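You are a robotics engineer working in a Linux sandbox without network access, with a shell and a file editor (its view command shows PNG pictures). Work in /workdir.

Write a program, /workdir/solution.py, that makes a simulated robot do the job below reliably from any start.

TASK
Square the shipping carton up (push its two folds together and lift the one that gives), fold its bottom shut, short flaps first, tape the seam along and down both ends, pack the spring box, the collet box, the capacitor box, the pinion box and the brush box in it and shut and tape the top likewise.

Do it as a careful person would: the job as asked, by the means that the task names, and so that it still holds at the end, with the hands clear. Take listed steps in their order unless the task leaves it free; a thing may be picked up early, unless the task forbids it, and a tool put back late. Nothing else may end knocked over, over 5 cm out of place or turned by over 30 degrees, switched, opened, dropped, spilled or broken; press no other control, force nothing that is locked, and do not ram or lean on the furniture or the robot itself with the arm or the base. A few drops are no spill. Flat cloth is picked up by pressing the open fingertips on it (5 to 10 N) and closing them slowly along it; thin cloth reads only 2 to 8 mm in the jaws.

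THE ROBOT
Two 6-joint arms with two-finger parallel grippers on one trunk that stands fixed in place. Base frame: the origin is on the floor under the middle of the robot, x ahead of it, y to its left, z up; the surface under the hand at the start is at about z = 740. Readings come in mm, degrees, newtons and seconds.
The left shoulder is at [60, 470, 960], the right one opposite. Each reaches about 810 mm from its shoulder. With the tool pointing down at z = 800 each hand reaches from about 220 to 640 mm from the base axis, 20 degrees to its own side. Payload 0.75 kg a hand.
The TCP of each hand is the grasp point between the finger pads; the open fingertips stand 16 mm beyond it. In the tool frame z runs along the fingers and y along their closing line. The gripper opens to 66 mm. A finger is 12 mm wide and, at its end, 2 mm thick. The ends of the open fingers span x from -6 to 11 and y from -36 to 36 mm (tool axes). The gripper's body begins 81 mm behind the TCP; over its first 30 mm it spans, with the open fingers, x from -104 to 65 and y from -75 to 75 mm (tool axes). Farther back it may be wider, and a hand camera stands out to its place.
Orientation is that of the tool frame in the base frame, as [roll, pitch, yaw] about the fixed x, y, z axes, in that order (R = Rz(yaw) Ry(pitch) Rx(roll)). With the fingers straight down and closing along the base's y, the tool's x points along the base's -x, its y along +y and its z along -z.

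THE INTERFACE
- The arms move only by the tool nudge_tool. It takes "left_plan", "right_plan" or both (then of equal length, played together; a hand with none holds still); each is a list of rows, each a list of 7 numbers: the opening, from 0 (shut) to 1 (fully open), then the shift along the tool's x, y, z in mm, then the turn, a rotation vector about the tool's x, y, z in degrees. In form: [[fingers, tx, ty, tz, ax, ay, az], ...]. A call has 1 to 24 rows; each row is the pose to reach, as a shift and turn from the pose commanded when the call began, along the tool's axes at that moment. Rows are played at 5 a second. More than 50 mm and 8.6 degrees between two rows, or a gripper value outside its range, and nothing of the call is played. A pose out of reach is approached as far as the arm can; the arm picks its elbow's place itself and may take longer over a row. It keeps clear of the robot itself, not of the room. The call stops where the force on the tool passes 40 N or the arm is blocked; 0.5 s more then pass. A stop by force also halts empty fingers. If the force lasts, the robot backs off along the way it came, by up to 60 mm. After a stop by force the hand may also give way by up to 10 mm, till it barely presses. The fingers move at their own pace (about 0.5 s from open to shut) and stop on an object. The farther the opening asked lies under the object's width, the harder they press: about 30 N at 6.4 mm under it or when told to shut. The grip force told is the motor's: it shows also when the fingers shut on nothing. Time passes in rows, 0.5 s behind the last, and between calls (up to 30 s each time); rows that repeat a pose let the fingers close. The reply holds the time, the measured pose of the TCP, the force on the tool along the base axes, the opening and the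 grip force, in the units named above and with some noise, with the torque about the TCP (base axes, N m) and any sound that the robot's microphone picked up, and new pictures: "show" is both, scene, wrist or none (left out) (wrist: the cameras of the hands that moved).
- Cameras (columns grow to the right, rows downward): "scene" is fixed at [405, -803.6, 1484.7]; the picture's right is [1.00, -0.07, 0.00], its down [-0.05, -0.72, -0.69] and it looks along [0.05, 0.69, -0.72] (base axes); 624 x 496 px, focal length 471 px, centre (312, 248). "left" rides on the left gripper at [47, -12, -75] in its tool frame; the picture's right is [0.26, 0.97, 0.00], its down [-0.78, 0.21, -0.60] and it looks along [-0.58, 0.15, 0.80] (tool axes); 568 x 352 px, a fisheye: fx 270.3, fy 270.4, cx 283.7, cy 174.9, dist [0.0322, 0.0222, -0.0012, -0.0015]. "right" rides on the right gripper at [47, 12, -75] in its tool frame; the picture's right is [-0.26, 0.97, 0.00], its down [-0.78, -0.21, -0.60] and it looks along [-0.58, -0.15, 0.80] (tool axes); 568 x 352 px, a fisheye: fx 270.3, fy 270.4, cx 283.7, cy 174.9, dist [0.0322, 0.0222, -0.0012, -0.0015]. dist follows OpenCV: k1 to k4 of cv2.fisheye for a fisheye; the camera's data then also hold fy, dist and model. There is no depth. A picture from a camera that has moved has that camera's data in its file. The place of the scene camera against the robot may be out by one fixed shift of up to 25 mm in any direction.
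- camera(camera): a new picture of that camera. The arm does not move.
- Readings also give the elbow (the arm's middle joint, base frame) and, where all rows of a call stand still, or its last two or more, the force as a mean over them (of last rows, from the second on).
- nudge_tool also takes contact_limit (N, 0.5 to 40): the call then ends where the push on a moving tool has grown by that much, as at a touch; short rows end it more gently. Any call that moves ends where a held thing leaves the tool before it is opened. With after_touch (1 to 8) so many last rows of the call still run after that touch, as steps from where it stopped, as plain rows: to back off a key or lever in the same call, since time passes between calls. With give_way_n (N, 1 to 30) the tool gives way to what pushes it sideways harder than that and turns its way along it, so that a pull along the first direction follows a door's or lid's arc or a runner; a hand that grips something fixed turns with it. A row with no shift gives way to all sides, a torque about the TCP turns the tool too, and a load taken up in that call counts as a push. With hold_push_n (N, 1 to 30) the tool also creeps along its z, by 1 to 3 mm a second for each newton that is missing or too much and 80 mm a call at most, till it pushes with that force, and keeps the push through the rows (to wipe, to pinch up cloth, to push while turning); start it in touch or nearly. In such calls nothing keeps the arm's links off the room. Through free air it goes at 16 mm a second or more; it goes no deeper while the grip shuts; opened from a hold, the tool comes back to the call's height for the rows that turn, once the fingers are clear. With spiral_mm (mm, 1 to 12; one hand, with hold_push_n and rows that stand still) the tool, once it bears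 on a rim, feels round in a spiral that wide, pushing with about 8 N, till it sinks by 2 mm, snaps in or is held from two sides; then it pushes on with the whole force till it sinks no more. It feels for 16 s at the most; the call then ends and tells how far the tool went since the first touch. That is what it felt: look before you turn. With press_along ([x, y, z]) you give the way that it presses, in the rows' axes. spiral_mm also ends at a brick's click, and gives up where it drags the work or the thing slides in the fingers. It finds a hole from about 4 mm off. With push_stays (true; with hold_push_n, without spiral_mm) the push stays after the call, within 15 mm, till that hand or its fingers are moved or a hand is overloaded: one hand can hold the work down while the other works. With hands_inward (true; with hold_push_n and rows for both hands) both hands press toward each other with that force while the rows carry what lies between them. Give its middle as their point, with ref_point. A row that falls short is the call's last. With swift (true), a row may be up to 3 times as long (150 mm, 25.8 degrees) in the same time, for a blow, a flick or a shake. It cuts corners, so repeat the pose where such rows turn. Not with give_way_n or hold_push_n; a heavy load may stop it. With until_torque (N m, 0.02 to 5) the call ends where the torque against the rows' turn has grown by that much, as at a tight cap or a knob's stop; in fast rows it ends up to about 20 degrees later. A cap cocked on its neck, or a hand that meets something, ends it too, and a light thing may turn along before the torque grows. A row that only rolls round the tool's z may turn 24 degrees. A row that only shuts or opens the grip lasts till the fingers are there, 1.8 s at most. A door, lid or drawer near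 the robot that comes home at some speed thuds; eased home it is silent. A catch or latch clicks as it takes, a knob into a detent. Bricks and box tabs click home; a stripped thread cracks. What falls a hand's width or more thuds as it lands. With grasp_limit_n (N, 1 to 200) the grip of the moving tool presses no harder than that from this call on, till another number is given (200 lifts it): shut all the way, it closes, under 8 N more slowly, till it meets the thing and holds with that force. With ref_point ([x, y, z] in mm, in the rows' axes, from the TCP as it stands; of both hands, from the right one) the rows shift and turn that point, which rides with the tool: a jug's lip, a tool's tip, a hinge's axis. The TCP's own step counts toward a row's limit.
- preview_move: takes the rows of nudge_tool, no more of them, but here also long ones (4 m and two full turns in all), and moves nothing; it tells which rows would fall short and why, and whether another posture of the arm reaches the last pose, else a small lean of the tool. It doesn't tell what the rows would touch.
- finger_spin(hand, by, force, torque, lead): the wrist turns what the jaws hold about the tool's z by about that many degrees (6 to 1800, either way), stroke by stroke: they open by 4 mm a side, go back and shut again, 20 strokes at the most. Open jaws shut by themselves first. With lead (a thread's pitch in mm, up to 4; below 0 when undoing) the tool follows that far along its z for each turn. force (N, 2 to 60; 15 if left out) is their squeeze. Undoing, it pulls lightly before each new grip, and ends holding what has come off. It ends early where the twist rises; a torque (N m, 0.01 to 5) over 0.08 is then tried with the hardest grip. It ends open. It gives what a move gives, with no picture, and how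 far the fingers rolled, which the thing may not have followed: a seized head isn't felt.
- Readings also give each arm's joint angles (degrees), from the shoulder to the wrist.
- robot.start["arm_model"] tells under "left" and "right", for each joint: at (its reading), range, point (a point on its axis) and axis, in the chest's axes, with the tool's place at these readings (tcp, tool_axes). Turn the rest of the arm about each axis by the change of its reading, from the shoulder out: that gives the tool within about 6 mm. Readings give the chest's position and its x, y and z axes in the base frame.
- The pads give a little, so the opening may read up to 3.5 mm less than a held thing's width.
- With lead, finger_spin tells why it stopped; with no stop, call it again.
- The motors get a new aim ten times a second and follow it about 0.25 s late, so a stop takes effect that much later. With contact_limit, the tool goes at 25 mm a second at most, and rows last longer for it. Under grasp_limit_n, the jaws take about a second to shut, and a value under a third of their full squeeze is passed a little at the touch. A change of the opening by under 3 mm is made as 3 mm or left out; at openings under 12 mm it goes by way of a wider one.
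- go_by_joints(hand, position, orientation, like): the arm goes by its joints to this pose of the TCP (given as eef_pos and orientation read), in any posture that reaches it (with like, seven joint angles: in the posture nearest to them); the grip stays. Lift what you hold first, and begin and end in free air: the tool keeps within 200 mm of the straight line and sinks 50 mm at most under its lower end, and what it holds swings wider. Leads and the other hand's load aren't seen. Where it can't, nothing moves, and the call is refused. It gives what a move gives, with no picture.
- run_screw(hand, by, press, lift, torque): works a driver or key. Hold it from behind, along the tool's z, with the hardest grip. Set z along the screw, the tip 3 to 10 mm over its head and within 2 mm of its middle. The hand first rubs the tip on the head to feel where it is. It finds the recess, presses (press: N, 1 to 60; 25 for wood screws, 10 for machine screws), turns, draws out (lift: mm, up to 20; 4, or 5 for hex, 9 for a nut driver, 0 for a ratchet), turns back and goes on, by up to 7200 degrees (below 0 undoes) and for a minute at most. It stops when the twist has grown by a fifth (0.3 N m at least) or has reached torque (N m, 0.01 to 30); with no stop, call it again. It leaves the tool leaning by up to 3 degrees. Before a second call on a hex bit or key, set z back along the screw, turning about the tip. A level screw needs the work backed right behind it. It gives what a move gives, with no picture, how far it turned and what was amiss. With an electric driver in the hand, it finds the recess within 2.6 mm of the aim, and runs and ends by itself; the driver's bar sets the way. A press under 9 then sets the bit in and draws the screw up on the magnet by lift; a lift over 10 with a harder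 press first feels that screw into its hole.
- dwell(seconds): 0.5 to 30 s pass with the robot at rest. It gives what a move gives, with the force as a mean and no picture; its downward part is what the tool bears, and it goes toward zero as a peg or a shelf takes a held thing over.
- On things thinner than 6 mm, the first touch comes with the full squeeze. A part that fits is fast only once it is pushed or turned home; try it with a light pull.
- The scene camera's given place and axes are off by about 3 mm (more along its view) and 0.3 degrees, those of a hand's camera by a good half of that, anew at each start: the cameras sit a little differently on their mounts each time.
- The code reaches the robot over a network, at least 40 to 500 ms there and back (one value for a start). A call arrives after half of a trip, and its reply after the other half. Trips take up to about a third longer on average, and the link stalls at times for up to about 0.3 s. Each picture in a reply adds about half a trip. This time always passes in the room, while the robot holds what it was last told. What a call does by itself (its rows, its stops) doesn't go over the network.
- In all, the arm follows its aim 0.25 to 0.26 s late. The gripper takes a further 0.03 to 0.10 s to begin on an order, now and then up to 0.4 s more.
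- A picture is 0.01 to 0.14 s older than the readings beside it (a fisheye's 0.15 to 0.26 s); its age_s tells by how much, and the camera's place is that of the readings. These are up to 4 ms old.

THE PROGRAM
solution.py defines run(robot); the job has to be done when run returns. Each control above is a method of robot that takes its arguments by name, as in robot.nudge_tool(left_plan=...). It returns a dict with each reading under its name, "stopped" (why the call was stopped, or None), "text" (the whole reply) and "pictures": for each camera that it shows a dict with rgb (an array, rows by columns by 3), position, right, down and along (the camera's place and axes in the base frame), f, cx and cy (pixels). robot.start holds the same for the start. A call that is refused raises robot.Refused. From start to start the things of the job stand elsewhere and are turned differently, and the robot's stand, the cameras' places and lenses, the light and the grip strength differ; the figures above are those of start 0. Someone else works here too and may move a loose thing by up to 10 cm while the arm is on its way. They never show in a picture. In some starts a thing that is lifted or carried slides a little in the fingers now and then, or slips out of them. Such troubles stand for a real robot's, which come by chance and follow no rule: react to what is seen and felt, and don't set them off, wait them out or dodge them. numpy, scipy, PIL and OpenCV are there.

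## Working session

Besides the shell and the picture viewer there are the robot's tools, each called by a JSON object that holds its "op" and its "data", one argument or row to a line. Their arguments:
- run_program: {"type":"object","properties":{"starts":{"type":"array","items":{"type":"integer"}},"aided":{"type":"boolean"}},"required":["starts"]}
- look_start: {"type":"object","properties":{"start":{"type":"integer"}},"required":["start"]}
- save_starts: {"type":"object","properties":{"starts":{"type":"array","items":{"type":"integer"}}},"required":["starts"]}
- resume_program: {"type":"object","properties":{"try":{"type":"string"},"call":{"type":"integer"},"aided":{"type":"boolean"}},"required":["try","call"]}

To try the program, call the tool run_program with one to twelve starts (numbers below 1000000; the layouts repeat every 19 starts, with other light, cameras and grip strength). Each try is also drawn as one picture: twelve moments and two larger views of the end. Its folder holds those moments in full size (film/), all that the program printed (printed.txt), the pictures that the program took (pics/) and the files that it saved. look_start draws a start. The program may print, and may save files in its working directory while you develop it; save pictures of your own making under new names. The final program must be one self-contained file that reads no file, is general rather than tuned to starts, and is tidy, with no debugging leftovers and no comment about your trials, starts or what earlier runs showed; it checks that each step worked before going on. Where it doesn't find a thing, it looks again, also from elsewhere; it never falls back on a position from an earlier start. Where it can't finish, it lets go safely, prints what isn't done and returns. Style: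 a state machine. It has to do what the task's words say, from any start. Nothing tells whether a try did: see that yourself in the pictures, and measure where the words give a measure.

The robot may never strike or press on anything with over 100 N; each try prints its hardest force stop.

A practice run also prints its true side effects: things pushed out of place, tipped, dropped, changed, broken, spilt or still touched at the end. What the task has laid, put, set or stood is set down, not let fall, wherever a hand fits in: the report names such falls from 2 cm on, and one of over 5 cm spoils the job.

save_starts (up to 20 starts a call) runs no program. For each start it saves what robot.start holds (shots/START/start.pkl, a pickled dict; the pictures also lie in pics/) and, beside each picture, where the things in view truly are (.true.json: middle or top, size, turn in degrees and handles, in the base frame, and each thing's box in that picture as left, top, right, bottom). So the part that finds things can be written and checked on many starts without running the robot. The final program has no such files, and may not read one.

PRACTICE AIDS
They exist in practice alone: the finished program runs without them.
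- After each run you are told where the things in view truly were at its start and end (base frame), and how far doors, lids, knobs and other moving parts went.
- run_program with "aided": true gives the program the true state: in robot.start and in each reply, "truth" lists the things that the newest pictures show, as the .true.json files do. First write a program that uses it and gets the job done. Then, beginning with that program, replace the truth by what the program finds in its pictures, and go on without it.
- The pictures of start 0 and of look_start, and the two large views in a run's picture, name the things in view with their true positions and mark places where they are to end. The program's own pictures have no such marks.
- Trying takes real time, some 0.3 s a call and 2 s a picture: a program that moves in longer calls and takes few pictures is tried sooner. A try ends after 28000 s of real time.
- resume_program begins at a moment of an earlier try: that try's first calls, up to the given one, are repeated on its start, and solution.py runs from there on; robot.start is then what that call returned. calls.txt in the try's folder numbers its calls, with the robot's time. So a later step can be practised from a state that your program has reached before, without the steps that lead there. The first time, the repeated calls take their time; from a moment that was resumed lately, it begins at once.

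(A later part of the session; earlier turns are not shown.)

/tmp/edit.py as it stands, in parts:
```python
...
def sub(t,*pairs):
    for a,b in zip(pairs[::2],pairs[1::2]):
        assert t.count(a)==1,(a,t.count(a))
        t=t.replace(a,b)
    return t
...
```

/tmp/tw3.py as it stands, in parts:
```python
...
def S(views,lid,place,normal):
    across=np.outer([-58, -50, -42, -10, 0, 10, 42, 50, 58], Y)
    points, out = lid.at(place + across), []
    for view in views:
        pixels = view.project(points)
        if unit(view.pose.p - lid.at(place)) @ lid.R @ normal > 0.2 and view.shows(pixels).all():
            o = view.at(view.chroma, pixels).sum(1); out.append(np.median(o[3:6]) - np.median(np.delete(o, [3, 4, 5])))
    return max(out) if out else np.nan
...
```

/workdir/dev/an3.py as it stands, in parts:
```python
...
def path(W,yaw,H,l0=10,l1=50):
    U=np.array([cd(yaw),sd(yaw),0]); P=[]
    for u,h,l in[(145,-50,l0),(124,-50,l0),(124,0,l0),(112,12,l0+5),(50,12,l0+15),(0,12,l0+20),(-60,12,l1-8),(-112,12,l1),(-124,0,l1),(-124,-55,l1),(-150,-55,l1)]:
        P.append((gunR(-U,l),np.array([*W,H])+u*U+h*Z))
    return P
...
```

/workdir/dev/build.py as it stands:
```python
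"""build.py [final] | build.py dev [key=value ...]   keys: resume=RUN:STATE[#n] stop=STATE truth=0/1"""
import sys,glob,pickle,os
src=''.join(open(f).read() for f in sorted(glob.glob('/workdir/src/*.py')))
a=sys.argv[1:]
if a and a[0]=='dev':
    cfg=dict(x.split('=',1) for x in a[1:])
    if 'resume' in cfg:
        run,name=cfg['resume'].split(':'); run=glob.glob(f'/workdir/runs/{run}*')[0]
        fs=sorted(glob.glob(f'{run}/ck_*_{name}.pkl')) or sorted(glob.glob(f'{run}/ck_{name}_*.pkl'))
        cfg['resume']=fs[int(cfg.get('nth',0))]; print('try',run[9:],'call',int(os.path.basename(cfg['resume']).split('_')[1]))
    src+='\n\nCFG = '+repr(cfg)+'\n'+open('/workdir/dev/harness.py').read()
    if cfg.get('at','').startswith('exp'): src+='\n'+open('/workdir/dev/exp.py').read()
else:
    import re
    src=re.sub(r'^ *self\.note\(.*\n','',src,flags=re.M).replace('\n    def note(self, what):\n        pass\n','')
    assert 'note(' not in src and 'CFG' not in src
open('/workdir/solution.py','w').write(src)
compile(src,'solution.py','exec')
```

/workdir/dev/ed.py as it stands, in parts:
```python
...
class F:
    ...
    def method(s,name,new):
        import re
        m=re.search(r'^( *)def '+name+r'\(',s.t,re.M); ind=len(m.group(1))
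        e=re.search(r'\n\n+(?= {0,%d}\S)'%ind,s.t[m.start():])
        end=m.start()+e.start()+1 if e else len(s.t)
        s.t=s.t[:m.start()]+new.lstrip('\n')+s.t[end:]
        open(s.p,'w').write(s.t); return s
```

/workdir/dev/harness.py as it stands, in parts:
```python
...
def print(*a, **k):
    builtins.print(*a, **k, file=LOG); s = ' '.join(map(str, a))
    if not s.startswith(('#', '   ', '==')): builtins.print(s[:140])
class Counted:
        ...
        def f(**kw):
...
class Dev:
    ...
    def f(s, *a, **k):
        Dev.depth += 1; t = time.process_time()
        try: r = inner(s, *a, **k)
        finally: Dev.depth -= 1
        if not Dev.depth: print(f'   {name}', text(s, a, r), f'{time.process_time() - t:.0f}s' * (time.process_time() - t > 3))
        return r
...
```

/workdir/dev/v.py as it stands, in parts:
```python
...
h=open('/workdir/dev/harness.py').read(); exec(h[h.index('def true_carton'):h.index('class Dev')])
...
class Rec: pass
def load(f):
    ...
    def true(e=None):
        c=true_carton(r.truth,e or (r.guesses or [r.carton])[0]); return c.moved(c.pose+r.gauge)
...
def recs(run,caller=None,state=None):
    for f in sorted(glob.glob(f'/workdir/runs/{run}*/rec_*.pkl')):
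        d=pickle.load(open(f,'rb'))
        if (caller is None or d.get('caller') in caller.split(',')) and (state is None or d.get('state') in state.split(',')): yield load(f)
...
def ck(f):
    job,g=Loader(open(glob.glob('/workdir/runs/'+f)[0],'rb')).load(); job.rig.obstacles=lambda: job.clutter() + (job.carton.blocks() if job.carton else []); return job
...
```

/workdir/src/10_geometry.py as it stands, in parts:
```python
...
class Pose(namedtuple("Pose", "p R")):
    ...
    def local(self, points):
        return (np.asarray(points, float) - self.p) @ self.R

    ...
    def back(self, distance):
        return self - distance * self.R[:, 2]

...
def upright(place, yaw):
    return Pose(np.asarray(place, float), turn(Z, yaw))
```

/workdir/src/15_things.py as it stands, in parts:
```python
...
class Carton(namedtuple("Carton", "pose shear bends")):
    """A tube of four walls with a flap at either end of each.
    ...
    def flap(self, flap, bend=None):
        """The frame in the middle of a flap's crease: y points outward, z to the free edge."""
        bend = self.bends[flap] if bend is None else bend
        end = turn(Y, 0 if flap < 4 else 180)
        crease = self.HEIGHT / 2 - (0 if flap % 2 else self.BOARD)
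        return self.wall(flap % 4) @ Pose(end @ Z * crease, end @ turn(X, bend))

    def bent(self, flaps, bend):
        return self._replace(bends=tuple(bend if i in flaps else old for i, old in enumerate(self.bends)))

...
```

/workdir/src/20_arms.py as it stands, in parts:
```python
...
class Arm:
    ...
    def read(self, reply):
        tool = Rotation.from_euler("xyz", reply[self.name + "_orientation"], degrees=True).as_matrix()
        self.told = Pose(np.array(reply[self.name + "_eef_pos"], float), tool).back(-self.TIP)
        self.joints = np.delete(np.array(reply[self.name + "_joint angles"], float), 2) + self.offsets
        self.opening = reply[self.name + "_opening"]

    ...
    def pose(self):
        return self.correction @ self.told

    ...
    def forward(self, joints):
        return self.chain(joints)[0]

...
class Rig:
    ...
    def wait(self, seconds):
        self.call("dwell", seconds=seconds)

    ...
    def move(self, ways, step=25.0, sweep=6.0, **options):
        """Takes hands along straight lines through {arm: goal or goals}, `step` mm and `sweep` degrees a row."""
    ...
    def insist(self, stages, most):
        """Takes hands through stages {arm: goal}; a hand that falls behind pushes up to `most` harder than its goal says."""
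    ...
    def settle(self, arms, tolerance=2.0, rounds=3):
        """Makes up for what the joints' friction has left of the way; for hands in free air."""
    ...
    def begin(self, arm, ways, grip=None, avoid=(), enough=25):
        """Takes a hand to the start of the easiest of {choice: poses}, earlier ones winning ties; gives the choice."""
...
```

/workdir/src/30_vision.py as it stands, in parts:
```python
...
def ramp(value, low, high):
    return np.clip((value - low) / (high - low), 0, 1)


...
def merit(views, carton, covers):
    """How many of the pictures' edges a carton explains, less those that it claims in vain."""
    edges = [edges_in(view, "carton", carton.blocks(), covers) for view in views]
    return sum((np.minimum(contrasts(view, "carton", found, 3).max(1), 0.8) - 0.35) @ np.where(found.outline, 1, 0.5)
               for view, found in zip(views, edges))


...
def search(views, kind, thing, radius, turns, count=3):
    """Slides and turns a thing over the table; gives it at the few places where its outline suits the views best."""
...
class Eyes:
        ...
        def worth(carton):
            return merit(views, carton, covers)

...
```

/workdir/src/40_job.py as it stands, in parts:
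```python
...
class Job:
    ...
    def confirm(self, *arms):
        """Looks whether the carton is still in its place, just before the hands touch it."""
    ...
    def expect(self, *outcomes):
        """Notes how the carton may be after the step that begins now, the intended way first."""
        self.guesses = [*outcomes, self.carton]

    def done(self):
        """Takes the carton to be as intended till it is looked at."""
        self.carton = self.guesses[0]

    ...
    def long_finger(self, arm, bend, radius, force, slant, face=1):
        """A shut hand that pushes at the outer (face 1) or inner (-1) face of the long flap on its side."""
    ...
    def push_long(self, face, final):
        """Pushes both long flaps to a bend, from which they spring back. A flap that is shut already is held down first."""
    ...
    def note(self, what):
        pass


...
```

```bash
cd /workdir; cat runs/118_start20003/log.txt | cut -c1-150; ls runs/118_start20003/snap* | tr '\n' ' '; python - <<'E'
import cv2,glob,numpy as np
L=sorted(glob.glob('/workdir/runs/118_start20003/snap_*_left.png')); R=sorted(glob.glob('/workdir/runs/118_start20003/snap_*_right.png')); S=sorted(glob.glob('/workdir/runs/118_start20003/snap_*_scene.png'))
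rows=[]
for k in (0,2,4):
    s=cv2.imread(S[k])[100:320,200:440]; s=cv2.resize(s,(384,352),interpolation=cv2.INTER_CUBIC)
    rows.append(np.hstack([cv2.imread(L[k]),cv2.imread(R[k]),s]))
cv2.imwrite('/tmp/m.png',np.vstack(rows))
E
```

```text
== #171 t=496 r=0 fold_long
#173 [(-53, 42), (15, 32)] l[0 0 5]o0 r[0 1 1]o0 C[ 448 -160  864] y-47 t0 w87 b92/-1/89/-2
   locate 0.96 d[1 1 0] y-0 w1 b-0/-0/0/-0  C[ 448 -160  864] y-47 t0 w87 b92/-1/89/-2 
#182 [0. 0.] l[ 2  3 -6]o0 r[ 1 -1  1]o0 C[ 447 -162  865] y-47 t0 w87 b92/5/89/8
#186 [ 0.6 -0. ] l[ 9  8 -1]o0 r[2 0 2]o0 C[ 448 -161  864] y-47 t0 w87 b92/11/89/21
#190 [ 2.8 -0.1] l[ 4  6 -2]o0 r[2 0 2]o0 C[ 445 -163  864] y-47 t0 w88 b89/14/88/24
#194 [ 3.9 -0.2] l[ 8  7 -3]o0 r[ 0 -2 -1]o0 C[ 439 -168  864] y-47 t0 w88 b89/15/88/43
#198 [ 5.3 -0.2] l[-37 -19 -17]o0 r[ 2  0 -1]o0 C[ 400 -206  864] y-37 t0 w87 b88/3/89/24
#202 [-2.  -0.5] l[-21 -11 -12]o0 r[ 2  0 -2]o0 C[ 385 -218  864] y-32 t0 w87 b88/3/89/24
#206 [-2. -1.] l[-11  -4 -11]o0 r[-1  0 -2]o0 C[ 385 -218  864] y-32 t0 w87 b88/3/89/28
#210 [-2.  -1.2] l[ -8  -1 -17]o0 r[-2 -1 -4]o0 C[ 385 -218  864] y-32 t0 w87 b88/3/88/40
#214 [-2.  -1.8] l[ -4   4 -22]o0 r[-3 -2 -5]o0 C[ 385 -217  864] y-32 t0 w87 b88/3/89/52
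end r=57 cpu=2
runs/118_start20003/snap_0173_left.png runs/118_start20003/snap_0174_right.png runs/118_start20003/snap_0175_scene.png runs/118_start20003/snap_0182_left.png runs/118_start20003/snap_0183_right.png runs/118_start20003/snap_0184_scene.png runs/118_start20003/snap_0186_left.png runs/118_start20003/snap_0187_right.png runs/118_start20003/snap_0188_scene.png runs/118_start20003/snap_0190_left.png runs/118_start20003/snap_0191_right.png runs/118_start20003/snap_0192_scene.png runs/118_start20003/snap_0194_left.png runs/118_start20003/snap_0195_right.png runs/118_start20003/snap_0196_scene.png runs/118_start20003/snap_0198_left.png runs/118_start20003/snap_0199_right.png runs/118_start20003/snap_0200_scene.png runs/118_start20003/snap_0202_left.png runs/118_start20003/snap_0203_right.png runs/118_start20003/snap_0204_scene.png runs/118_start20003/snap_0206_left.png runs/118_start20003/snap_0207_right.png runs/118_start20003/snap_0208_scene.png runs/118_start20003/snap_0210_left.png runs/118_start20003/snap_0211_right.png runs/118_start20003/snap_0212_scene.png runs/118_start20003/snap_0214_left.png runs/118_start20003/snap_0215_right.png runs/118_start20003/snap_0216_scene.png 
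```

View /tmp/m.png

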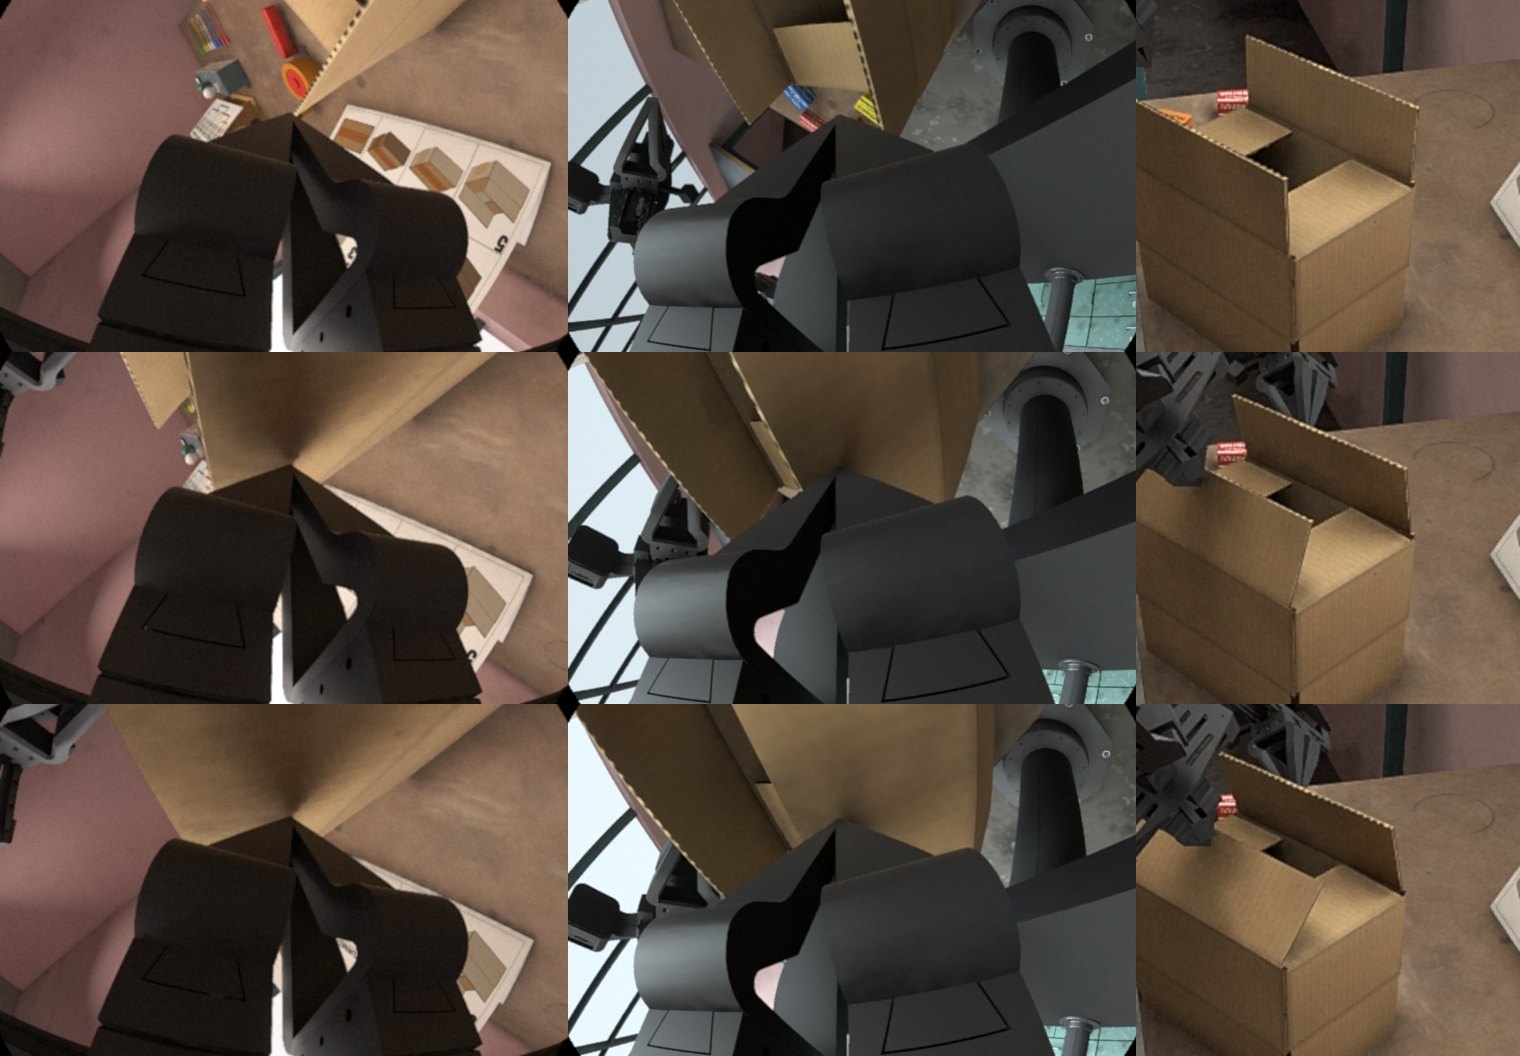

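```bash
cd /workdir; ls runs/118_start20003/pics | tr '\n' ' ' | cut -c1-700; echo; python - <<'E'
import ast
exec(open('/workdir/dev/v.py').read())
job=ck('116_start20003/ck_0171*')
for l in open('/workdir/runs/118_start20003/plays.txt'):
    n,st,name,sy,ld,aim,dr,tr,push,j,sent=ast.literal_eval(l)
    if n in (182,186,190,194):
        arm=job.left if name=='left' else job.right
        C={182:([447,-162,865],-47,87,(92,5,89,8)),186:([448,-161,864],-47,87,(92,11,89,21)),190:([445,-163,864],-47,88,(89,14,88,24)),194:([439,-168,864],-47,88,(89,15,88,43))}[n]
        c=Carton(upright(C[0],C[1]),C[2],C[3]+(0,)*4); f=c.flap(1 if name=='left' else 3)
        print(n,name,'tip in flap frame',f.local(arm.forward(np.array(j)).p),'aim',f.local(arm.forward(np.array(aim)).p),'push',np.array(push),'joints',np.array(j),'aim',np.array(aim))
E
```

```text
212_right.json 212_right.png 215_left.json 215_left.png 216_right.json 216_right.png 217_scene.json 217_scene.png 218_scene.json 218_scene.png 219_left.json 219_left.png 220_right.json 220_right.png 224_left.json 224_left.png 225_right.json 225_right.png 226_scene.json 226_scene.png 228_left.json 228_left.png 229_right.json 229_right.png 230_scene.json 230_scene.png 232_left.json 232_left.png 233_right.json 233_right.png 234_scene.json 234_scene.png 236_left.json 236_left.png 237_right.json 237_right.png 238_scene.json 238_scene.png 240_left.json 240_left.png 241_right.json 241_right.png 242_scene.json 242_scene.png 244_left.json 244_left.png 245_right.json 245_right.png 246_scene.json 246_s

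182 left tip in flap frame [-27.4  10.2  51.7] aim [-27.    7.5  58.5] push [-2.2 -2.  -0.3] joints [ 43.7  47.3  50.1  49.4  43.2 -10.4] aim [ 43.9  47.   49.6  49.3  43.3 -10.5]
182 right tip in flap frame [23.1  0.6 60.3] aim [24.2  1.4 59.5] push [ 2.4  2.2 -0.3] joints [  33.1   -3.3  114.8   26.7   42.  -118.6] aim [  33.2   -3.5  115.2   27.    41.7 -119.1]
186 left tip in flap frame [-26.3   9.   50.4] aim [-27.1  -1.4  54.3] push [-3.9 -3.6 -1.9] joints [ 44.4  46.9  51.6  50.1  41.  -11.2] aim [ 45.2  47.1  50.8  49.6  41.5 -10.7]
186 right tip in flap frame [22.1  1.6 58.8] aim [24.   2.  56.4] push [ 3.5  3.2 -1.7] joints [  33.4   -0.8  113.1   27.    40.7 -118.7] aim [  33.5   -0.7  113.4   27.3   40.7 -119.2]
190 left tip in flap frame [-26.3  10.6  48.6] aim [-25.2   4.8  53.4] push [-5.4 -4.9 -2.7] joints [ 44.7  46.9  51.6  49.7  41.5 -10.5] aim [ 45.2  47.1  50.8  49.6  41.5 -10.7]
190 right tip in flap frame [23.5  0.6 59.5] aim [24.7  1.7 57.7] push [ 3.5  3.2 -1.7] joints [  33.5   -0.6  113.    27.    40.7 -118.7] aim [  33.5   -0.7  113.4   27.3   40.7 -119.2]
194 left tip in flap frame [-24.1  10.7  39.6] aim [-24.9   1.1  46.2] push [-5.6 -5.1 -5.1] joints [ 45.4  47.5  52.3  50.6  39.8 -11.8] aim [ 46.3  47.4  51.9  50.2  39.8 -11.2]
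194 right tip in flap frame [22.9  0.8 59.6] aim [24.2  1.4 60.7] push [ 3.2  2.9 -2.9] joints [  33.6    1.8  112.2   28.    39.5 -119.9] aim [  33.8    1.7  112.    27.7   39.6 -119.7]
```

```bash
cd /workdir; cp keep/src_115/40_job.py src/40_job.py; python - <<'E'
import sys; sys.path.insert(0,'/workdir/dev'); from ed import F
F('40').method('push_long','''    def push_long(self, face, final):
        """Pushes the long flaps to a bend, from which they spring back.

        The carton floats between the fingers, so one flap may have run ahead in a former push. Its finger then props it
        near the crease, or holds it down if it is shut, while the other flap is pushed.
        """
        rig, carton = self.rig, self.carton
        flaps = {self.left: Carton.LEFT, self.right: Carton.RIGHT}
        starts = {arm: carton.bends[flap] for arm, flap in flaps.items()}
        ahead = max(starts, key=starts.get) if face > 0 and max(starts.values()) > 10 else None
        holder, prop = (ahead, None) if max(starts.values()) > 40 else (None, ahead)

        def beside(arm, slant):
            touch = self.long_finger(arm, starts[arm], 18 if arm is prop else 58, 1, slant, face)
            return touch.pose - 20 * touch.push

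        def pushing(arm, bend):
            if arm is holder:
                return self.long_finger(arm, 90, 62, 16, slants[arm])
            if arm is prop:
                return self.long_finger(arm, starts[arm], 18, 3, slants[arm])
            gone = max(face * (bend - starts[arm]), 0)
            force = np.interp(gone, [0, 20, 70, 90], [2, 5, 6, 9])
            return self.long_finger(arm, starts[arm] + face * gone, 59 + 3 * face, force, slants[arm], face)

        def release(arm):
            if arm is prop:
                return [beside(arm, slants[arm]), beside(arm, slants[arm]) + 115 * Z]
            return [self.long_finger(arm, face * bend, radius, 0, slants[arm], face)
                    for bend, radius in ((62, 55), (33, 58), (10, 125))]

        def way(arm, slant):
            above = beside(arm, slant) + (115 if arm is prop else 75) * Z
            return [above, beside(arm, slant), self.long_finger(arm, final, 58, 0, slant, face).pose]

        slants = {arm: rig.begin(arm, {slant: way(arm, slant) for slant in self.SLANTS[arm.name, face]}, 0.0, enough=10)
                  for arm in flaps}
        self.note(list(slants.values()))
        self.confirm(*flaps)
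        self.expect(carton.bent([flap for arm, flap in flaps.items() if arm is not prop], 0.59 * final))
        rig.move({arm: beside(arm, slants[arm]) for arm in flaps})
        rig.settle(rig.arms, 3)
        if holder:
            rig.move({holder: [self.long_finger(holder, 70, 60, 4, slants[holder]), pushing(holder, 90)]}, step=8)
        bends = np.arange(final, face * min(face * start for start in starts.values()), -14 * face)[::-1]
        rig.insist([{arm: pushing(arm, bend) for arm in flaps} for bend in bends], 6 if face > 0 else 0)
        rig.wait(12)
        rig.move({arm: release(arm) for arm in flaps}, step=12)
        self.done()
''')
E
python dev/build.py dev resume=116_start20003:fold_long nth=1 stop=turn_over
```

```text
try runs/116_start20003 call 213
```

{"op": "resume_program", "data": {
  "try": "runs/116_start20003",
  "call": 213,
  "aided": true
}}

```text
start 20003: the program ran to its end; ended at 985 s after 152 calls; force stops 0; side effects: none; picture: runs/119_start20003/film.png
truly, at the start (base frame, mm): shipping carton middle [468.0, -144.0, 742.0], turned -75.0 degrees; spring box middle [331.0, 90.0, 753.0], turned 2.0 degrees; shipping carton inside top [428.0, -155.0, 818.0], turned -75.0 degrees; collet box middle [566.0, 96.0, 755.0], turned 117.0 degrees; capacitor box middle [478.0, 195.0, 756.0], turned -23.0 degrees; pinion box middle [328.0, 183.0, 758.0], turned -26.0 degrees; brush box middle [438.0, 68.0, 752.0], turned 55.0 degrees; shipping carton left bottom flap middle [380.0, -131.0, 748.0], turned to 0.0 degrees (shut 90.0, open 0.0); shipping carton front bottom flap middle [385.0, -166.0, 742.0], turned to 0.0 degrees (shut 90.0, open 0.0); shipping carton left wall middle [459.0, -110.0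, 748.0], turned to 2.0 degrees (shut 90.0, open 0.0); shipping carton back bottom flap middle [424.0, -311.0, 751.0], turned to 0.0 degrees (shut 90.0, open 0.0); shipping carton left top flap middle [539.0, -88.0, 748.0], turned to 0.0 degrees (shut 90.0, open 0.0); shipping carton back wall middle [507.0, -288.0, 751.0], turned to 178.0 degrees (shut 90.0, open 0.0); shipping carton front top flap middle [552.0, -121.0, 742.0], turned to 0.0 degrees (shut 90.0, open 0.0); shipping carton right bottom flap middle [437.0, -344.0, 744.0], turned to -0.0 degrees (shut 90.0, open 0.0); shipping carton right wall middle [517.0, -322.0, 744.0], turned to 2.0 degrees (shut 90.0, open 0.0)
truly, at the end (base frame, mm): shipping carton middle [372.0, -166.0, 864.0], turned -70.0 degrees; spring box middle [331.0, 90.0, 753.0], turned 2.0 degrees; shipping carton inside top [444.0, -140.0, 906.0], turned -70.0 degrees; collet box middle [566.0, 96.0, 755.0], turned 117.0 degrees; capacitor box middle [478.0, 195.0, 756.0], turned -23.0 degrees; pinion box middle [328.0, 183.0, 758.0], turned -26.0 degrees; brush box middle [422.0, 265.0, 752.0], turned 0.0 degrees; shipping carton front bottom flap middle [408.0, -153.0, 912.0], turned to 90.2 degrees (shut 90.0, open 0.0); shipping carton right bottom flap middle [472.0, -212.0, 908.0], turned to 90.0 degrees (shut 90.0, open 0.0); shipping carton left bottom flap middle [419.0, -74.0, 908.0], turned to 90.0 degrees (shut 90.0, open 0.0); shipping carton left wall middle [408.0, -38.0, 864.0], turned to 87.4 degrees (shut 90.0, open 0.0); shipping carton back bottom flap middle [483.0, -133.0, 912.0], turned to 90.3 degrees (shut 90.0, open 0.0); shipping carton right wall middle [483.0, -248.0, 864.0], turned to 87.4 degrees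 (shut 90.0, open 0.0); shipping carton front top flap middle [372.0, -166.0, 778.0], turned to 0.0 degrees (shut 90.0, open 0.0); shipping carton left top flap middle [408.0, -38.0, 782.0], turned to -0.0 degrees (shut 90.0, open 0.0); shipping carton back wall middle [519.0, -120.0, 864.0], turned to 92.6 degrees (shut 90.0, open 0.0)
truly, parts that move: shipping carton left bottom flap turns from 90 (shut) to 0 (open) degrees: 0 at the start, 0 to 90.2 on the way, 90 at the end; shipping carton front bottom flap turns from 90 (shut) to 0 (open) degrees: 0 at the start, -1.5 to 90.3 on the way, 90.2 at the end; shipping carton left wall turns from 90 (shut) to 0 (open) degrees: 2 at the start, 2 to 87.9 on the way, 87.4 at the end; shipping carton back bottom flap turns from 90 (shut) to 0 (open) degrees: 0 at the start, -26.3 to 90.3 on the way, 90.3 at the end; shipping carton left top flap turns from 90 (shut) to 0 (open) degrees: 0 at the start, 0 to 0 on the way, -0 at the end; shipping carton back wall turns from 90 (shut) to 0 (open) degrees: 178 at the start, 91.6 to 178 on the way, 92.6 at the end; shipping carton front top flap turns from 90 (shut) to 0 (open) degrees: 0 at the start, -1.2 to 3.3 on the way, 0 at the end; shipping carton right bottom flap turns from 90 (shut) to 0 (open) degrees: -0 at the start, -0 to 91.7 on the way, 90 at the end
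end r=274 cpu=10
```

```bash
cd /workdir; cat runs/119_start20003/log.txt | cut -c1-190 | head -120
```

```text
== #213 t=606 r=0 fold_long
#215 [(-53, 42), (15, 32)] l[ 0 -2  5]o0 r[-2  0  0]o0 C[ 443 -161  864] y-46 t0 w88 b88/-12/88/23
   locate 0.96 d[2 1 0] y-0 w1 b-1/-0/1/-0  C[ 443 -161  864] y-46 t0 w88 b88/-12/88/23 
#221 [0. 0.] l[-3 -2 -2]o0 r[1 0 2]o0 C[ 442 -164  864] y-45 t0 w88 b88/-7/88/28
#222 [-0.6  0. ] l[ 1  3 -4]o0 r[1 0 2]o0 C[ 442 -163  864] y-45 t0 w88 b88/4/88/29
#223 [-0.2 -0. ] l[ 5  6 -2]o0 r[2 0 1]o0 C[ 441 -164  864] y-45 t0 w88 b88/14/88/32
#224 [ 1.2 -0.2] l[ 3  4 -2]o0 r[1 0 1]o0 C[ 441 -164  865] y-45 t0 w88 b88/16/88/33
#225 [ 2.  -0.3] l[10  9 -9]o0 r[1 0 1]o0 C[ 440 -165  864] y-45 t0 w88 b88/27/88/35
#226 [ 3.3 -0.3] l[ 6  6 -9]o0 r[1 0 1]o0 C[ 440 -165  864] y-45 t0 w88 b88/33/88/35
#227 [ 3.6 -0.4] l[  5   6 -10]o0 r[1 0 1]o0 C[ 440 -165  864] y-45 t0 w88 b88/54/88/35
#228 [ 3.2 -0.5] l[-22  -9 -17]o0 r[2 1 1]o0 C[ 440 -164  864] y-45 t0 w88 b90/85/89/33
#229 [-1.8 -0.8] l[-15  -6 -10]o0 r[2 1 1]o0 C[ 441 -163  864] y-45 t0 w88 b90/90/90/32
#230 [-2.  -1.1] l[-10  -6   4]o0 r[2 1 2]o0 C[ 442 -163  864] y-45 t0 w88 b90/90/90/31
   carton 0.95 d[1 1 0] y-0 w1 b1/2/1/1  C[ 446 -158  864] y-46 t0 w88 b89/53/88/25 
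== #237 t=666 r=44 fold_long
#240 [(-48, 40), (15, 32)] l[ 0 -1  6]o0 r[-1  1  0]o0 C[ 446 -158  864] y-46 t0 w88 b89/53/88/25
   locate 0.95 d[1 0 0] y0 w2 b3/0/0/0  C[ 446 -158  864] y-46 t0 w88 b89/53/88/25 
#247 [0. 0.] l[1 2 4]o0 r[ 0 -1 -2]o0 C[ 441 -163  864] y-46 t0 w87 b90/90/90/38
#248 [ 0.8 -0.1] l[1 3 4]o0 r[ 0 -1 -3]o0 C[ 442 -163  864] y-46 t0 w87 b90/90/90/51
#249 [ 1.6 -0.3] l[2 3 4]o0 r[ 0 -2 -2]o0 C[ 443 -162  864] y-46 t0 w87 b90/90/90/62
#250 [ 2.3 -0.5] l[3 4 4]o0 r[-1 -2 -1]o0 C[ 443 -161  864] y-46 t0 w87 b90/90/90/74
#251 [ 3.1 -0.7] l[2 3 4]o0 r[-1 -2 -3]o0 C[ 443 -162  864] y-46 t0 w87 b90/90/90/89
   carton 0.95 d[1 1 0] y-0 w1 b0/2/-1/1  C[ 443 -162  864] y-46 t0 w87 b89/53/89/53 
== #258 t=726 r=85 take_gun
   locate han 0.94 at [ 691. -532.  769.] ? 
#265 gripped l[-2  2  1]o66 r[ 2 -1  1]o22 C[ 443 -162  864] y-46 t0 w87 b89/53/89/53
== #267 t=754 r=99 tape
   held_gun 0.76 hold[-43. -17.  -2.] s34 roller error [ 2.2 -0.7  2.3] 
   locate 0.95 d[1 1 0] y-0 w2 b0/0/-2/0  C[ 443 -162  864] y-46 t0 w87 b89/53/89/53 
#284 held l[-7 -1  7]o65 r[-2  2  5]o22 C[ 445 -161  864] y-46 t0 w87 b90/90/90/90 roller[151  10  90] lean8 hold[-40 -17  -7] s32
   refine 0.93 d[0 2 0] y0 w2 b0/-0/0/-0  C[ 445 -161  864] y-46 t0 w87 b90/90/90/90 
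#288 near l[-6 -1  7]o65 r[ 0  0 -1]o22  roller[128   3 -48] lean8 hold[-41 -17  -6] s32
#289 ('land', -17) l[-6 -1  7]o65 r[-7  8 -3]o23  roller[126   3 -51] lean12 hold[-42 -17  -6] s33
#290 ('land', -2) l[-7 -1  7]o65 r[ 0 -1 -2]o23  roller[126   3 -50] lean13 hold[-41 -17  -6] s33 rip
#290 ('pressed', array([-19.,   0.,   0.])) l[-7 -1  7]o65 r[ 0 -1 -2]o23  roller[126   3 -50] lean13 hold[-41 -17  -6] s33
#291 rolled l[-7 -1  7]o65 r[ 0 -3 -2]o23  roller[125  -1 -18] lean13 hold[-41 -18  -6] s33 rip
#292 overrun l[-6 -1  7]o65 r[-17  28   4]o22  roller[63 11 12] lean5 hold[-42 -17  -6] s33 rip
#296 near l[-6 -1  7]o65 r[ 0  0 -1]o22  roller[94  2 15] lean12 hold[-42 -17  -6] s33 rip
#297 ('land', -2) l[-6 -1  7]o65 r[-2 -1 -2]o22  roller[91 -2 11] lean12 hold[-42 -17  -6] s33 rip
#297 ('pressed', array([ 0.,  0., -2.])) l[-6 -1  7]o65 r[-2 -1 -2]o22  roller[91 -2 11] lean12 hold[-42 -17  -6] s33
#298 rolled l[-6 -1  7]o65 r[-3 -1  0]o22  roller[63 -1 11] lean12 hold[-42 -18  -6] s32 rip
#299 rolled l[-6 -1  7]o65 r[-2 -2  0]o22  roller[33 -1 11] lean12 hold[-42 -18  -5] s33 rip
#300 rolled l[-6 -1  7]o65 r[-3 -2  0]o22  roller[ 4 -2 11] lean12 hold[-42 -18  -5] s33 rip
#301 overrun l[-6 -1  7]o65 r[-3 -2  0]o22  roller[ 3 -3 11] lean12 hold[-42 -17  -6] s33
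#303 held l[0 1 8]o0 r[-3  2  0]o22 C[ 445 -157  864] y-46 t0 w87 b90/90/90/90 roller[ 4 -2 32] lean12 hold[-42 -17  -5] s33
#307 near l[0 1 8]o0 r[ 1 -1 -2]o22  roller[23 -2 13] lean12 hold[-42 -18  -6] s33
#308 ('land', 0) l[0 1 8]o0 r[ 0 -2  0]o22  roller[25 -2 12] lean13 hold[-41 -18  -6] s33 rip
#308 ('pressed', array([ 0.,  0., -2.])) l[0 1 8]o0 r[ 0 -2  0]o22  roller[25 -2 12] lean13 hold[-41 -18  -6] s33
#309 rolled l[0 1 8]o0 r[-2 -4  0]o22  roller[-16  -6  11] lean12 hold[-42 -18  -6] s33 rip
#310 rolled l[0 1 8]o0 r[ 0 -2  0]o22  roller[-51  -3  10] lean13 hold[-42 -18  -5] s33 rip
#311 rolled l[0 1 8]o0 r[ 0 -3 -1]o22  roller[-90  -5  11] lean13 hold[-41 -18  -5] s33 rip
#312 overrun l[1 1 8]o0 r[-6  2 -8]o22  roller[-120   -8    4] lean12 hold[-42 -18  -5] s33 rip
#317 near l[1 2 8]o0 r[0 0 1]o22  roller[-126    0  -13] lean55 hold[-41 -22  -4] s33
#318 ('land', -10) l[1 2 8]o0 r[ 7 -5  2]o23  roller[-126    4  -24] lean51 hold[-42 -21  -4] s31 rip
#319 ('land', -3) l[1 2 8]o0 r[-1 -1  3]o24 C[ 445 -158  864] y-46 t0 w87 b90/90/90/90 roller[-126   -3  -26] lean49 hold[-42 -21  -4] s33
#320 ('land', -1) l[1 2 8]o0 r[-2  0  4]o24  roller[-126   -4  -27] lean49 hold[-43 -21  -5] s34
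#320 ('pressed', array([14.,  0., -2.])) l[1 2 8]o0 r[-2  0  4]o24  roller[-126   -4  -27] lean49 hold[-43 -21  -5] s34
#321 rolled l[1 2 8]o0 r[-2 -1  3]o24  roller[-125   -6  -48] lean49 hold[-43 -21  -5] s34 rip
#322 overrun l[1 2 8]o0 r[-2 -1  4]o24 C[ 445 -158  864] y-46 t0 w88 b90/90/90/90 roller[-125   -6  -52] lean49 hold[-43 -21  -5] s34
#324 cut l[1 2 8]o0 r[ 2 -1  0]o24  roller[-219    4   65] lean24 hold[-43 -19  -6] s34 snap
== #325 t=888 r=211 put_gun
#334 down r[ 5 -3 11]o22 C[ 445 -158  865] y-46 t0 w88 b90/90/90/90 roller[ 573    2 -145] lean83 hold[-50 -18 -10] s66
   locate han 0.95 at [ 695. -532.  769.] ? 
   carton 0.96 d[1 1 0] y-0 w1 b0/-0/0/-0  C[ 445 -158  864] y-46 t0 w88 b90/90/90/90 
== #344 t=941 r=246 check_tape
   tape_is_whole True 
== #349 t=952 r=254 swing
#351 [(48, -1), (40, -1)] l[ 2 -1  5]o66 r[ 1 -1  1]o66 C[ 445 -158  864] y-46 t0 w88 b90/90/90/90
   locate 0.97 d[1 0 0] y-1 w1 b0/-0/0/-0  C[ 445 -158  864] y-46 t0 w88 b90/90/90/90 
#355 22 l[2 0 4]o66 r[-1  0 -1]o66 
#356 0 l[-2  0  5]o66 r[3 0 2]o66 C[ 446 -160  864] y-45 t0 w88 b90/90/90/90
#357 0 l[-3 -3  6]o66 r[ 4 -4  2]o66 C[ 445 -145  864] y-69 t0 w87 b90/90/90/90
#358 25 l[-1  0  4]o66 r[-1  1  0]o66 C[ 442 -144  864] y-70 t0 w87 b90/90/90/90
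   carton 0.96 d[1 0 0] y0 w1 b0/-0/0/-0  C[ 442 -144  864] y-70 t0 w87 b90/90/90/90 
== #365 t=983 r=274 turn_over
end r=274 cpu=10
```

```bash
cd /workdir; python - <<'E'
import glob,re
n=0
for f in sorted(glob.glob('/workdir/runs/1[01]*/log.txt'))+sorted(glob.glob('/workdir/runs/09[69]*/log.txt')):
    st=''
    for l in open(f):
        if l.startswith('=='): st=l.split()[1]+' '+l.split()[-1]
        m=re.match(r'   carton ([\d.]+) d\[(.*?)\] y(\S+) w(\S+) b(\S+)',l)
        if m:
            n+=1; b=[float(x) for x in m[5].split('/')]; d=[float(x) for x in m[2].split()]
            if max(map(abs,b))>11 or max(map(abs,d))>9 or abs(float(m[4]))>5: print(f.split('/')[-2],'after',st,l.strip()[:120])
print(n)
E
python - <<'E'
import glob,json,numpy as np,re
P={}
for f in glob.glob('/workdir/shots/*/pics/000_*.true.json'):
    for t in json.load(open(f))['things']:
        if t['name'].endswith(' box') or 'gun' in t['name']: P.setdefault('gun' if 'gun' in t['name'] else 'box',[]).append(t['centre'])
for k,v in P.items(): print(k,np.min(v,0),np.max(v,0))
E
```

```text
101_start19 after #558 splay carton 0.58 d[ 1 -2  0] y-0 w-1 b3/20/-1/-2  C[ 443 -160  790] y-46 t0 w93 b-0/-52/-1/-57 8s
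101_start19 after #558 splay carton 0.65 d[ 2 -2  0] y-0 w-0 b2/13/-1/-2  C[ 443 -160  790] y-46 t0 w93 b-0/-52/-1/-57 8s
101_start19 after #646 put_back carton 0.59 d[ 1 -3  0] y-0 w-0 b3/20/-1/-1  C[ 443 -160  790] y-46 t0 w93 b-0/-52/-1/-57 7s
101_start19 after #646 put_back carton 0.65 d[ 2 -2  0] y0 w-0 b3/12/-2/-1  C[ 443 -160  790] y-46 t0 w93 b-0/-52/-1/-57 8s
101_start19 after #954 pack carton 0.65 d[ 2 -3  0] y-0 w-0 b3/14/-2/-2  C[ 445 -156  790] y-48 t0 w93 b-0/-51/-1/-57 4s
101_start33 after #66 open_up carton 0.89 d[2 0 0] y0 w-1 b31/-1/1/-7  C[ 449 -145  818] y-97 t0 w79 b-0/0/-0/0
103_start28 after #664 fold_short carton 0.98 d[-1  0  0] y1 w-0 b1/0/-12/0  C[ 441 -161  790] y-49 t0 w93 b82/-65/86/-56 3s
103_start28 after #796 put_gun carton 0.87 d[-2  0  0] y0 w-1 b-8/-43/-8/-36  C[ 443 -150  790] y-34 t0 w91 b90/90/90/90
109_start21 after #147 open_up carton 0.88 d[1 0 0] y0 w-0 b-1/2/0/52  C[ 431 -159  817] y-76 t0 w76 b0/0/0/1
109_start27 after #92 open_up carton 0.89 d[1 1 0] y0 w-0 b-0/1/0/79  C[ 447 -203  816] y-80 t0 w74 b-0/0/0/0
109_start37 after #858 put_gun carton 0.87 d[-1 -1  0] y-0 w-0 b-7/-43/-5/-37  C[ 440 -163  790] y-41 t0 w92 b90/90/90/90
109_start50 after #282 place carton 0.97 d[ 0 -1  0] y-0 w1 b-3/2/12/1  C[ 442 -157  864] y-41 t0 w87 b89/53/89/51
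111_start57 after #246 fold_long carton 0.97 d[-1  0  0] y-0 w1 b17/2/2/2  C[ 455 -143  864] y-46 t0 w87 b89/53/89/53
111_start73 after #112 open_up carton 0.95 d[1 1 0] y-0 w-0 b37/-0/-0/-2  C[ 449 -209  816] y-87 t0 w74 b0/0/0/0
112_start81 after #804 put_gun carton 0.87 d[ 0 -1  0] y-0 w-0 b-7/-44/-6/-37  C[ 437 -162  790] y-42 t0 w92 b90/90/90/90
112_start84 after #93 open_up carton 0.77 d[-1 15 -3] y-0 w-10 b-3/1/1/13  C[ 442 -213  818] y-90 t0 w82 b-0/0/0/0 7s
113_start109 after #65 open_up carton 0.96 d[1 0 0] y0 w-0 b30/-1/2/-5  C[ 439 -148  819] y-96 t0 w84 b-0/0/-0/1
116_start1018 after #165 crease_short carton 0.90 d[ 1 -2  0] y-0 w1 b1/1/-84/-1  C[ 428 -144  864] y-47 t0 w87 b31/1/31/1 4s
116_start1018 after #181 crease_short carton 0.88 d[ 1 -2  0] y-1 w1 b1/1/-84/-1  C[ 428 -144  864] y-47 t0 w87 b31/1/31/1 4s
116_start1018 after #200 crease_short carton 0.87 d[ 1 -1  0] y-1 w1 b1/1/-84/-1  C[ 428 -144  864] y-47 t0 w87 b31/1/31/1 4s
116_start1018 after #219 crease_short carton 0.89 d[ 1 -1  0] y-0 w1 b1/1/-84/-1  C[ 428 -144  864] y-47 t0 w87 b31/1/31/1 4s
096_start6 after #232 fold_long carton 0.94 d[1 3 0] y-0 w1 b-6/3/-0/12  C[ 444 -150  864] y-48 t0 w88 b89/53/89/53
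096_start6 after #333 put_gun carton 0.95 d[2 3 0] y0 w1 b-4/14/-3/-13  C[ 443 -152  864] y-47 t0 w88 b90/90/90/90
096_start8 after #310 put_gun carton 0.92 d[3 2 0] y-0 w1 b-7/-16/-1/-14  C[ 458 -141  864] y-42 t0 w89 b90/90/90/90
096_start8 after #411 put_gun carton 0.95 d[3 3 0] y-0 w1 b-6/-11/-3/-13  C[ 466 -147  864] y-40 t0 w89 b90/90/90/90
1796
box [ 280. -123.  752.] [607. 307. 758.]
gun [ 552. -638.  769.] [ 676. -518.  769.]
```

```bash
cd /workdir; python - <<'E'
import sys; sys.path.insert(0,'/workdir/dev'); from ed import F
F('30').sub('''        def worth(carton):
            return merit(views, carton, covers)
''','''        def worth(carton):
            surprise = min(ramp(np.abs(np.subtract(carton.bends, guess.bends)), 6, 30).sum() for guess in guesses)
            return merit(views, carton, covers) - 6 * surprise
''')
E
cat > /tmp/hard.py <<'E'
import sys,re
exec(open('/workdir/dev/v.py').read())
part=int(sys.argv[1]); k=0
extra={'116_start1018','101_start33','109_start21','109_start27','111_start57','111_start73','112_start84','113_start109','109_start50'}
for run in ('099','101','103','109','111','112','113','116','117'):
    for f in sorted(glob.glob(f'/workdir/runs/{run}*/rec_*.pkl')):
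        d=pickle.load(open(f,'rb'))
        if d.get('caller')!='inspect': continue
        k+=1
        if k%2!=part: continue
        r=load(f)
        try: t=r.true()
        except Exception: continue
        dev=min(np.abs(np.subtract(t.bends[:4],g.bends[:4])).max() for g in r.guesses)
        if dev<14 and not (r.name.startswith('116_start1018')) and not(r.name.split(':')[0] in extra and t.lying and t.shear>20): continue
        c,s=r.E.carton(r.views,r.guesses,r.covers)
        print(r.name,f'dev {dev:.0f} share {s:.2f} err',np.round(np.subtract(c.bends[:4],t.bends[:4])),np.round(c.pose.p-t.pose.p),'true',np.round(t.bends[:4]),'lying'*t.lying,flush=True)
E
export OMP_NUM_THREADS=1 OPENBLAS_NUM_THREADS=1; (timeout 560 python /tmp/hard.py 0 > /tmp/h0.txt 2>&1 &  timeout 560 python /tmp/hard.py 1 > /tmp/h1.txt 2>&1; wait); cat /tmp/h0.txt /tmp/h1.txt | sort | awk '{print}' | cut -c1-130 > /tmp/h.txt; wc -l /tmp/h.txt; python - <<'E'
import re
for l in open('/tmp/h.txt'):
    m=re.search(r'err \[(.*?)\]',l)
    if not m or max(abs(float(x)) for x in m[1].split())>7 or '1018' in l: print(l.strip())
E
```

```text
10 /tmp/h.txt


print(r.name,f'dev {dev:.0f} share {s:.2f} err',np.round(np.subtract(c.bends[:4],t.bends[:4])),np.round(c.pose.p-t.pose.p),'tr
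print(r.name,f'dev {dev:.0f} share {s:.2f} err',np.round(np.subtract(c.bends[:4],t.bends[:4])),np.round(c.pose.p-t.pose.p),'tr
File "/tmp/hard.py", line 17, in <module>
File "/tmp/hard.py", line 17, in <module>
Traceback (most recent call last):
Traceback (most recent call last):
TypeError: can't multiply sequence by non-int of type 'numpy.bool'
TypeError: can't multiply sequence by non-int of type 'numpy.bool'
```

```bash
cd /workdir; sed -i "s/'lying'\*t.lying/'lying'*bool(t.lying)/" /tmp/hard.py
export OMP_NUM_THREADS=1 OPENBLAS_NUM_THREADS=1; (timeout 560 python /tmp/hard.py 0 > /tmp/h0.txt 2>&1 &  timeout 560 python /tmp/hard.py 1 > /tmp/h1.txt 2>&1; wait); cat /tmp/h0.txt /tmp/h1.txt | sort | cut -c1-130 > /tmp/h.txt; wc -l /tmp/h.txt; python - <<'E'
import re
for l in open('/tmp/h.txt'):
    m=re.search(r'err \[(.*?)\]',l)
    if not m or max(abs(float(x)) for x in m[1].split())>7 or '1018' in l: print(l.strip())
E
```

```text
35 /tmp/h.txt
101_start33:89 dev 0 share 0.97 err [ 0.  0.  1. -8.] [ 1.  1. -1.] true [-0.  0. -0.  0.] lying
109_start21:168 dev 1 share 0.88 err [-1.  2.  0. 52.] [ 1. -0. -0.] true [0. 0. 0. 1.] lying
109_start27:114 dev 0 share 0.89 err [-0.  1.  0. 79.] [ 1.  1. -0.] true [-0.  0.  0.  0.] lying
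111_start73:133 dev 0 share 0.95 err [37. -0. -0. -2.] [ 1.  1. -0.] true [0. 0. 0. 0.] lying
112_start84:116 dev 0 share 0.77 err [-3.  1.  1. 13.] [-1. 15. -3.] true [-0.  0.  0.  0.] lying
113_start109:88 dev 1 share 0.96 err [30. -1.  2. -5.] [ 1. -0. -0.] true [-0.  0. -0.  1.] lying
116_start1018:102 dev 0 share 0.98 err [ 0.  0.  0. -4.] [ 1. -1.  0.] true [0. 0. 0. 0.] lying
116_start1018:120 dev 4 share 0.92 err [ 1.  2. -2. -4.] [ 2.  0. -0.] true [ 0.  1. -2.  0.]
116_start1018:147 dev 1 share 0.94 err [ 1.  1. -1. -2.] [ 2. -1. -0.] true [-1.  1. -1.  1.]
116_start1018:165 dev 2 share 0.93 err [ 1.  1. -2.  0.] [ 1. -1. -0.] true [-1.  1. 31.  1.]
116_start1018:181 dev 10 share 0.94 err [ 1.  1.  2. -1.] [ 1. -2. -0.] true [31.  1. 31.  1.]
116_start1018:200 dev 1 share 0.88 err [  1.   1. -84.  -1.] [ 1. -2. -0.] true [31.  1. 31.  1.]
116_start1018:219 dev 1 share 0.87 err [  1.   1. -84.  -1.] [ 1. -1. -0.] true [31.  1. 31.  1.]
116_start1018:238 dev 1 share 0.89 err [  1.   1. -84.  -1.] [ 1. -1. -0.] true [31.  1. 31.  1.]
116_start1018:80 dev 0 share 0.99 err [ 0.  0.  0. -0.] [-0. -1.  0.] true [0. 0. 0. 0.] lying
```

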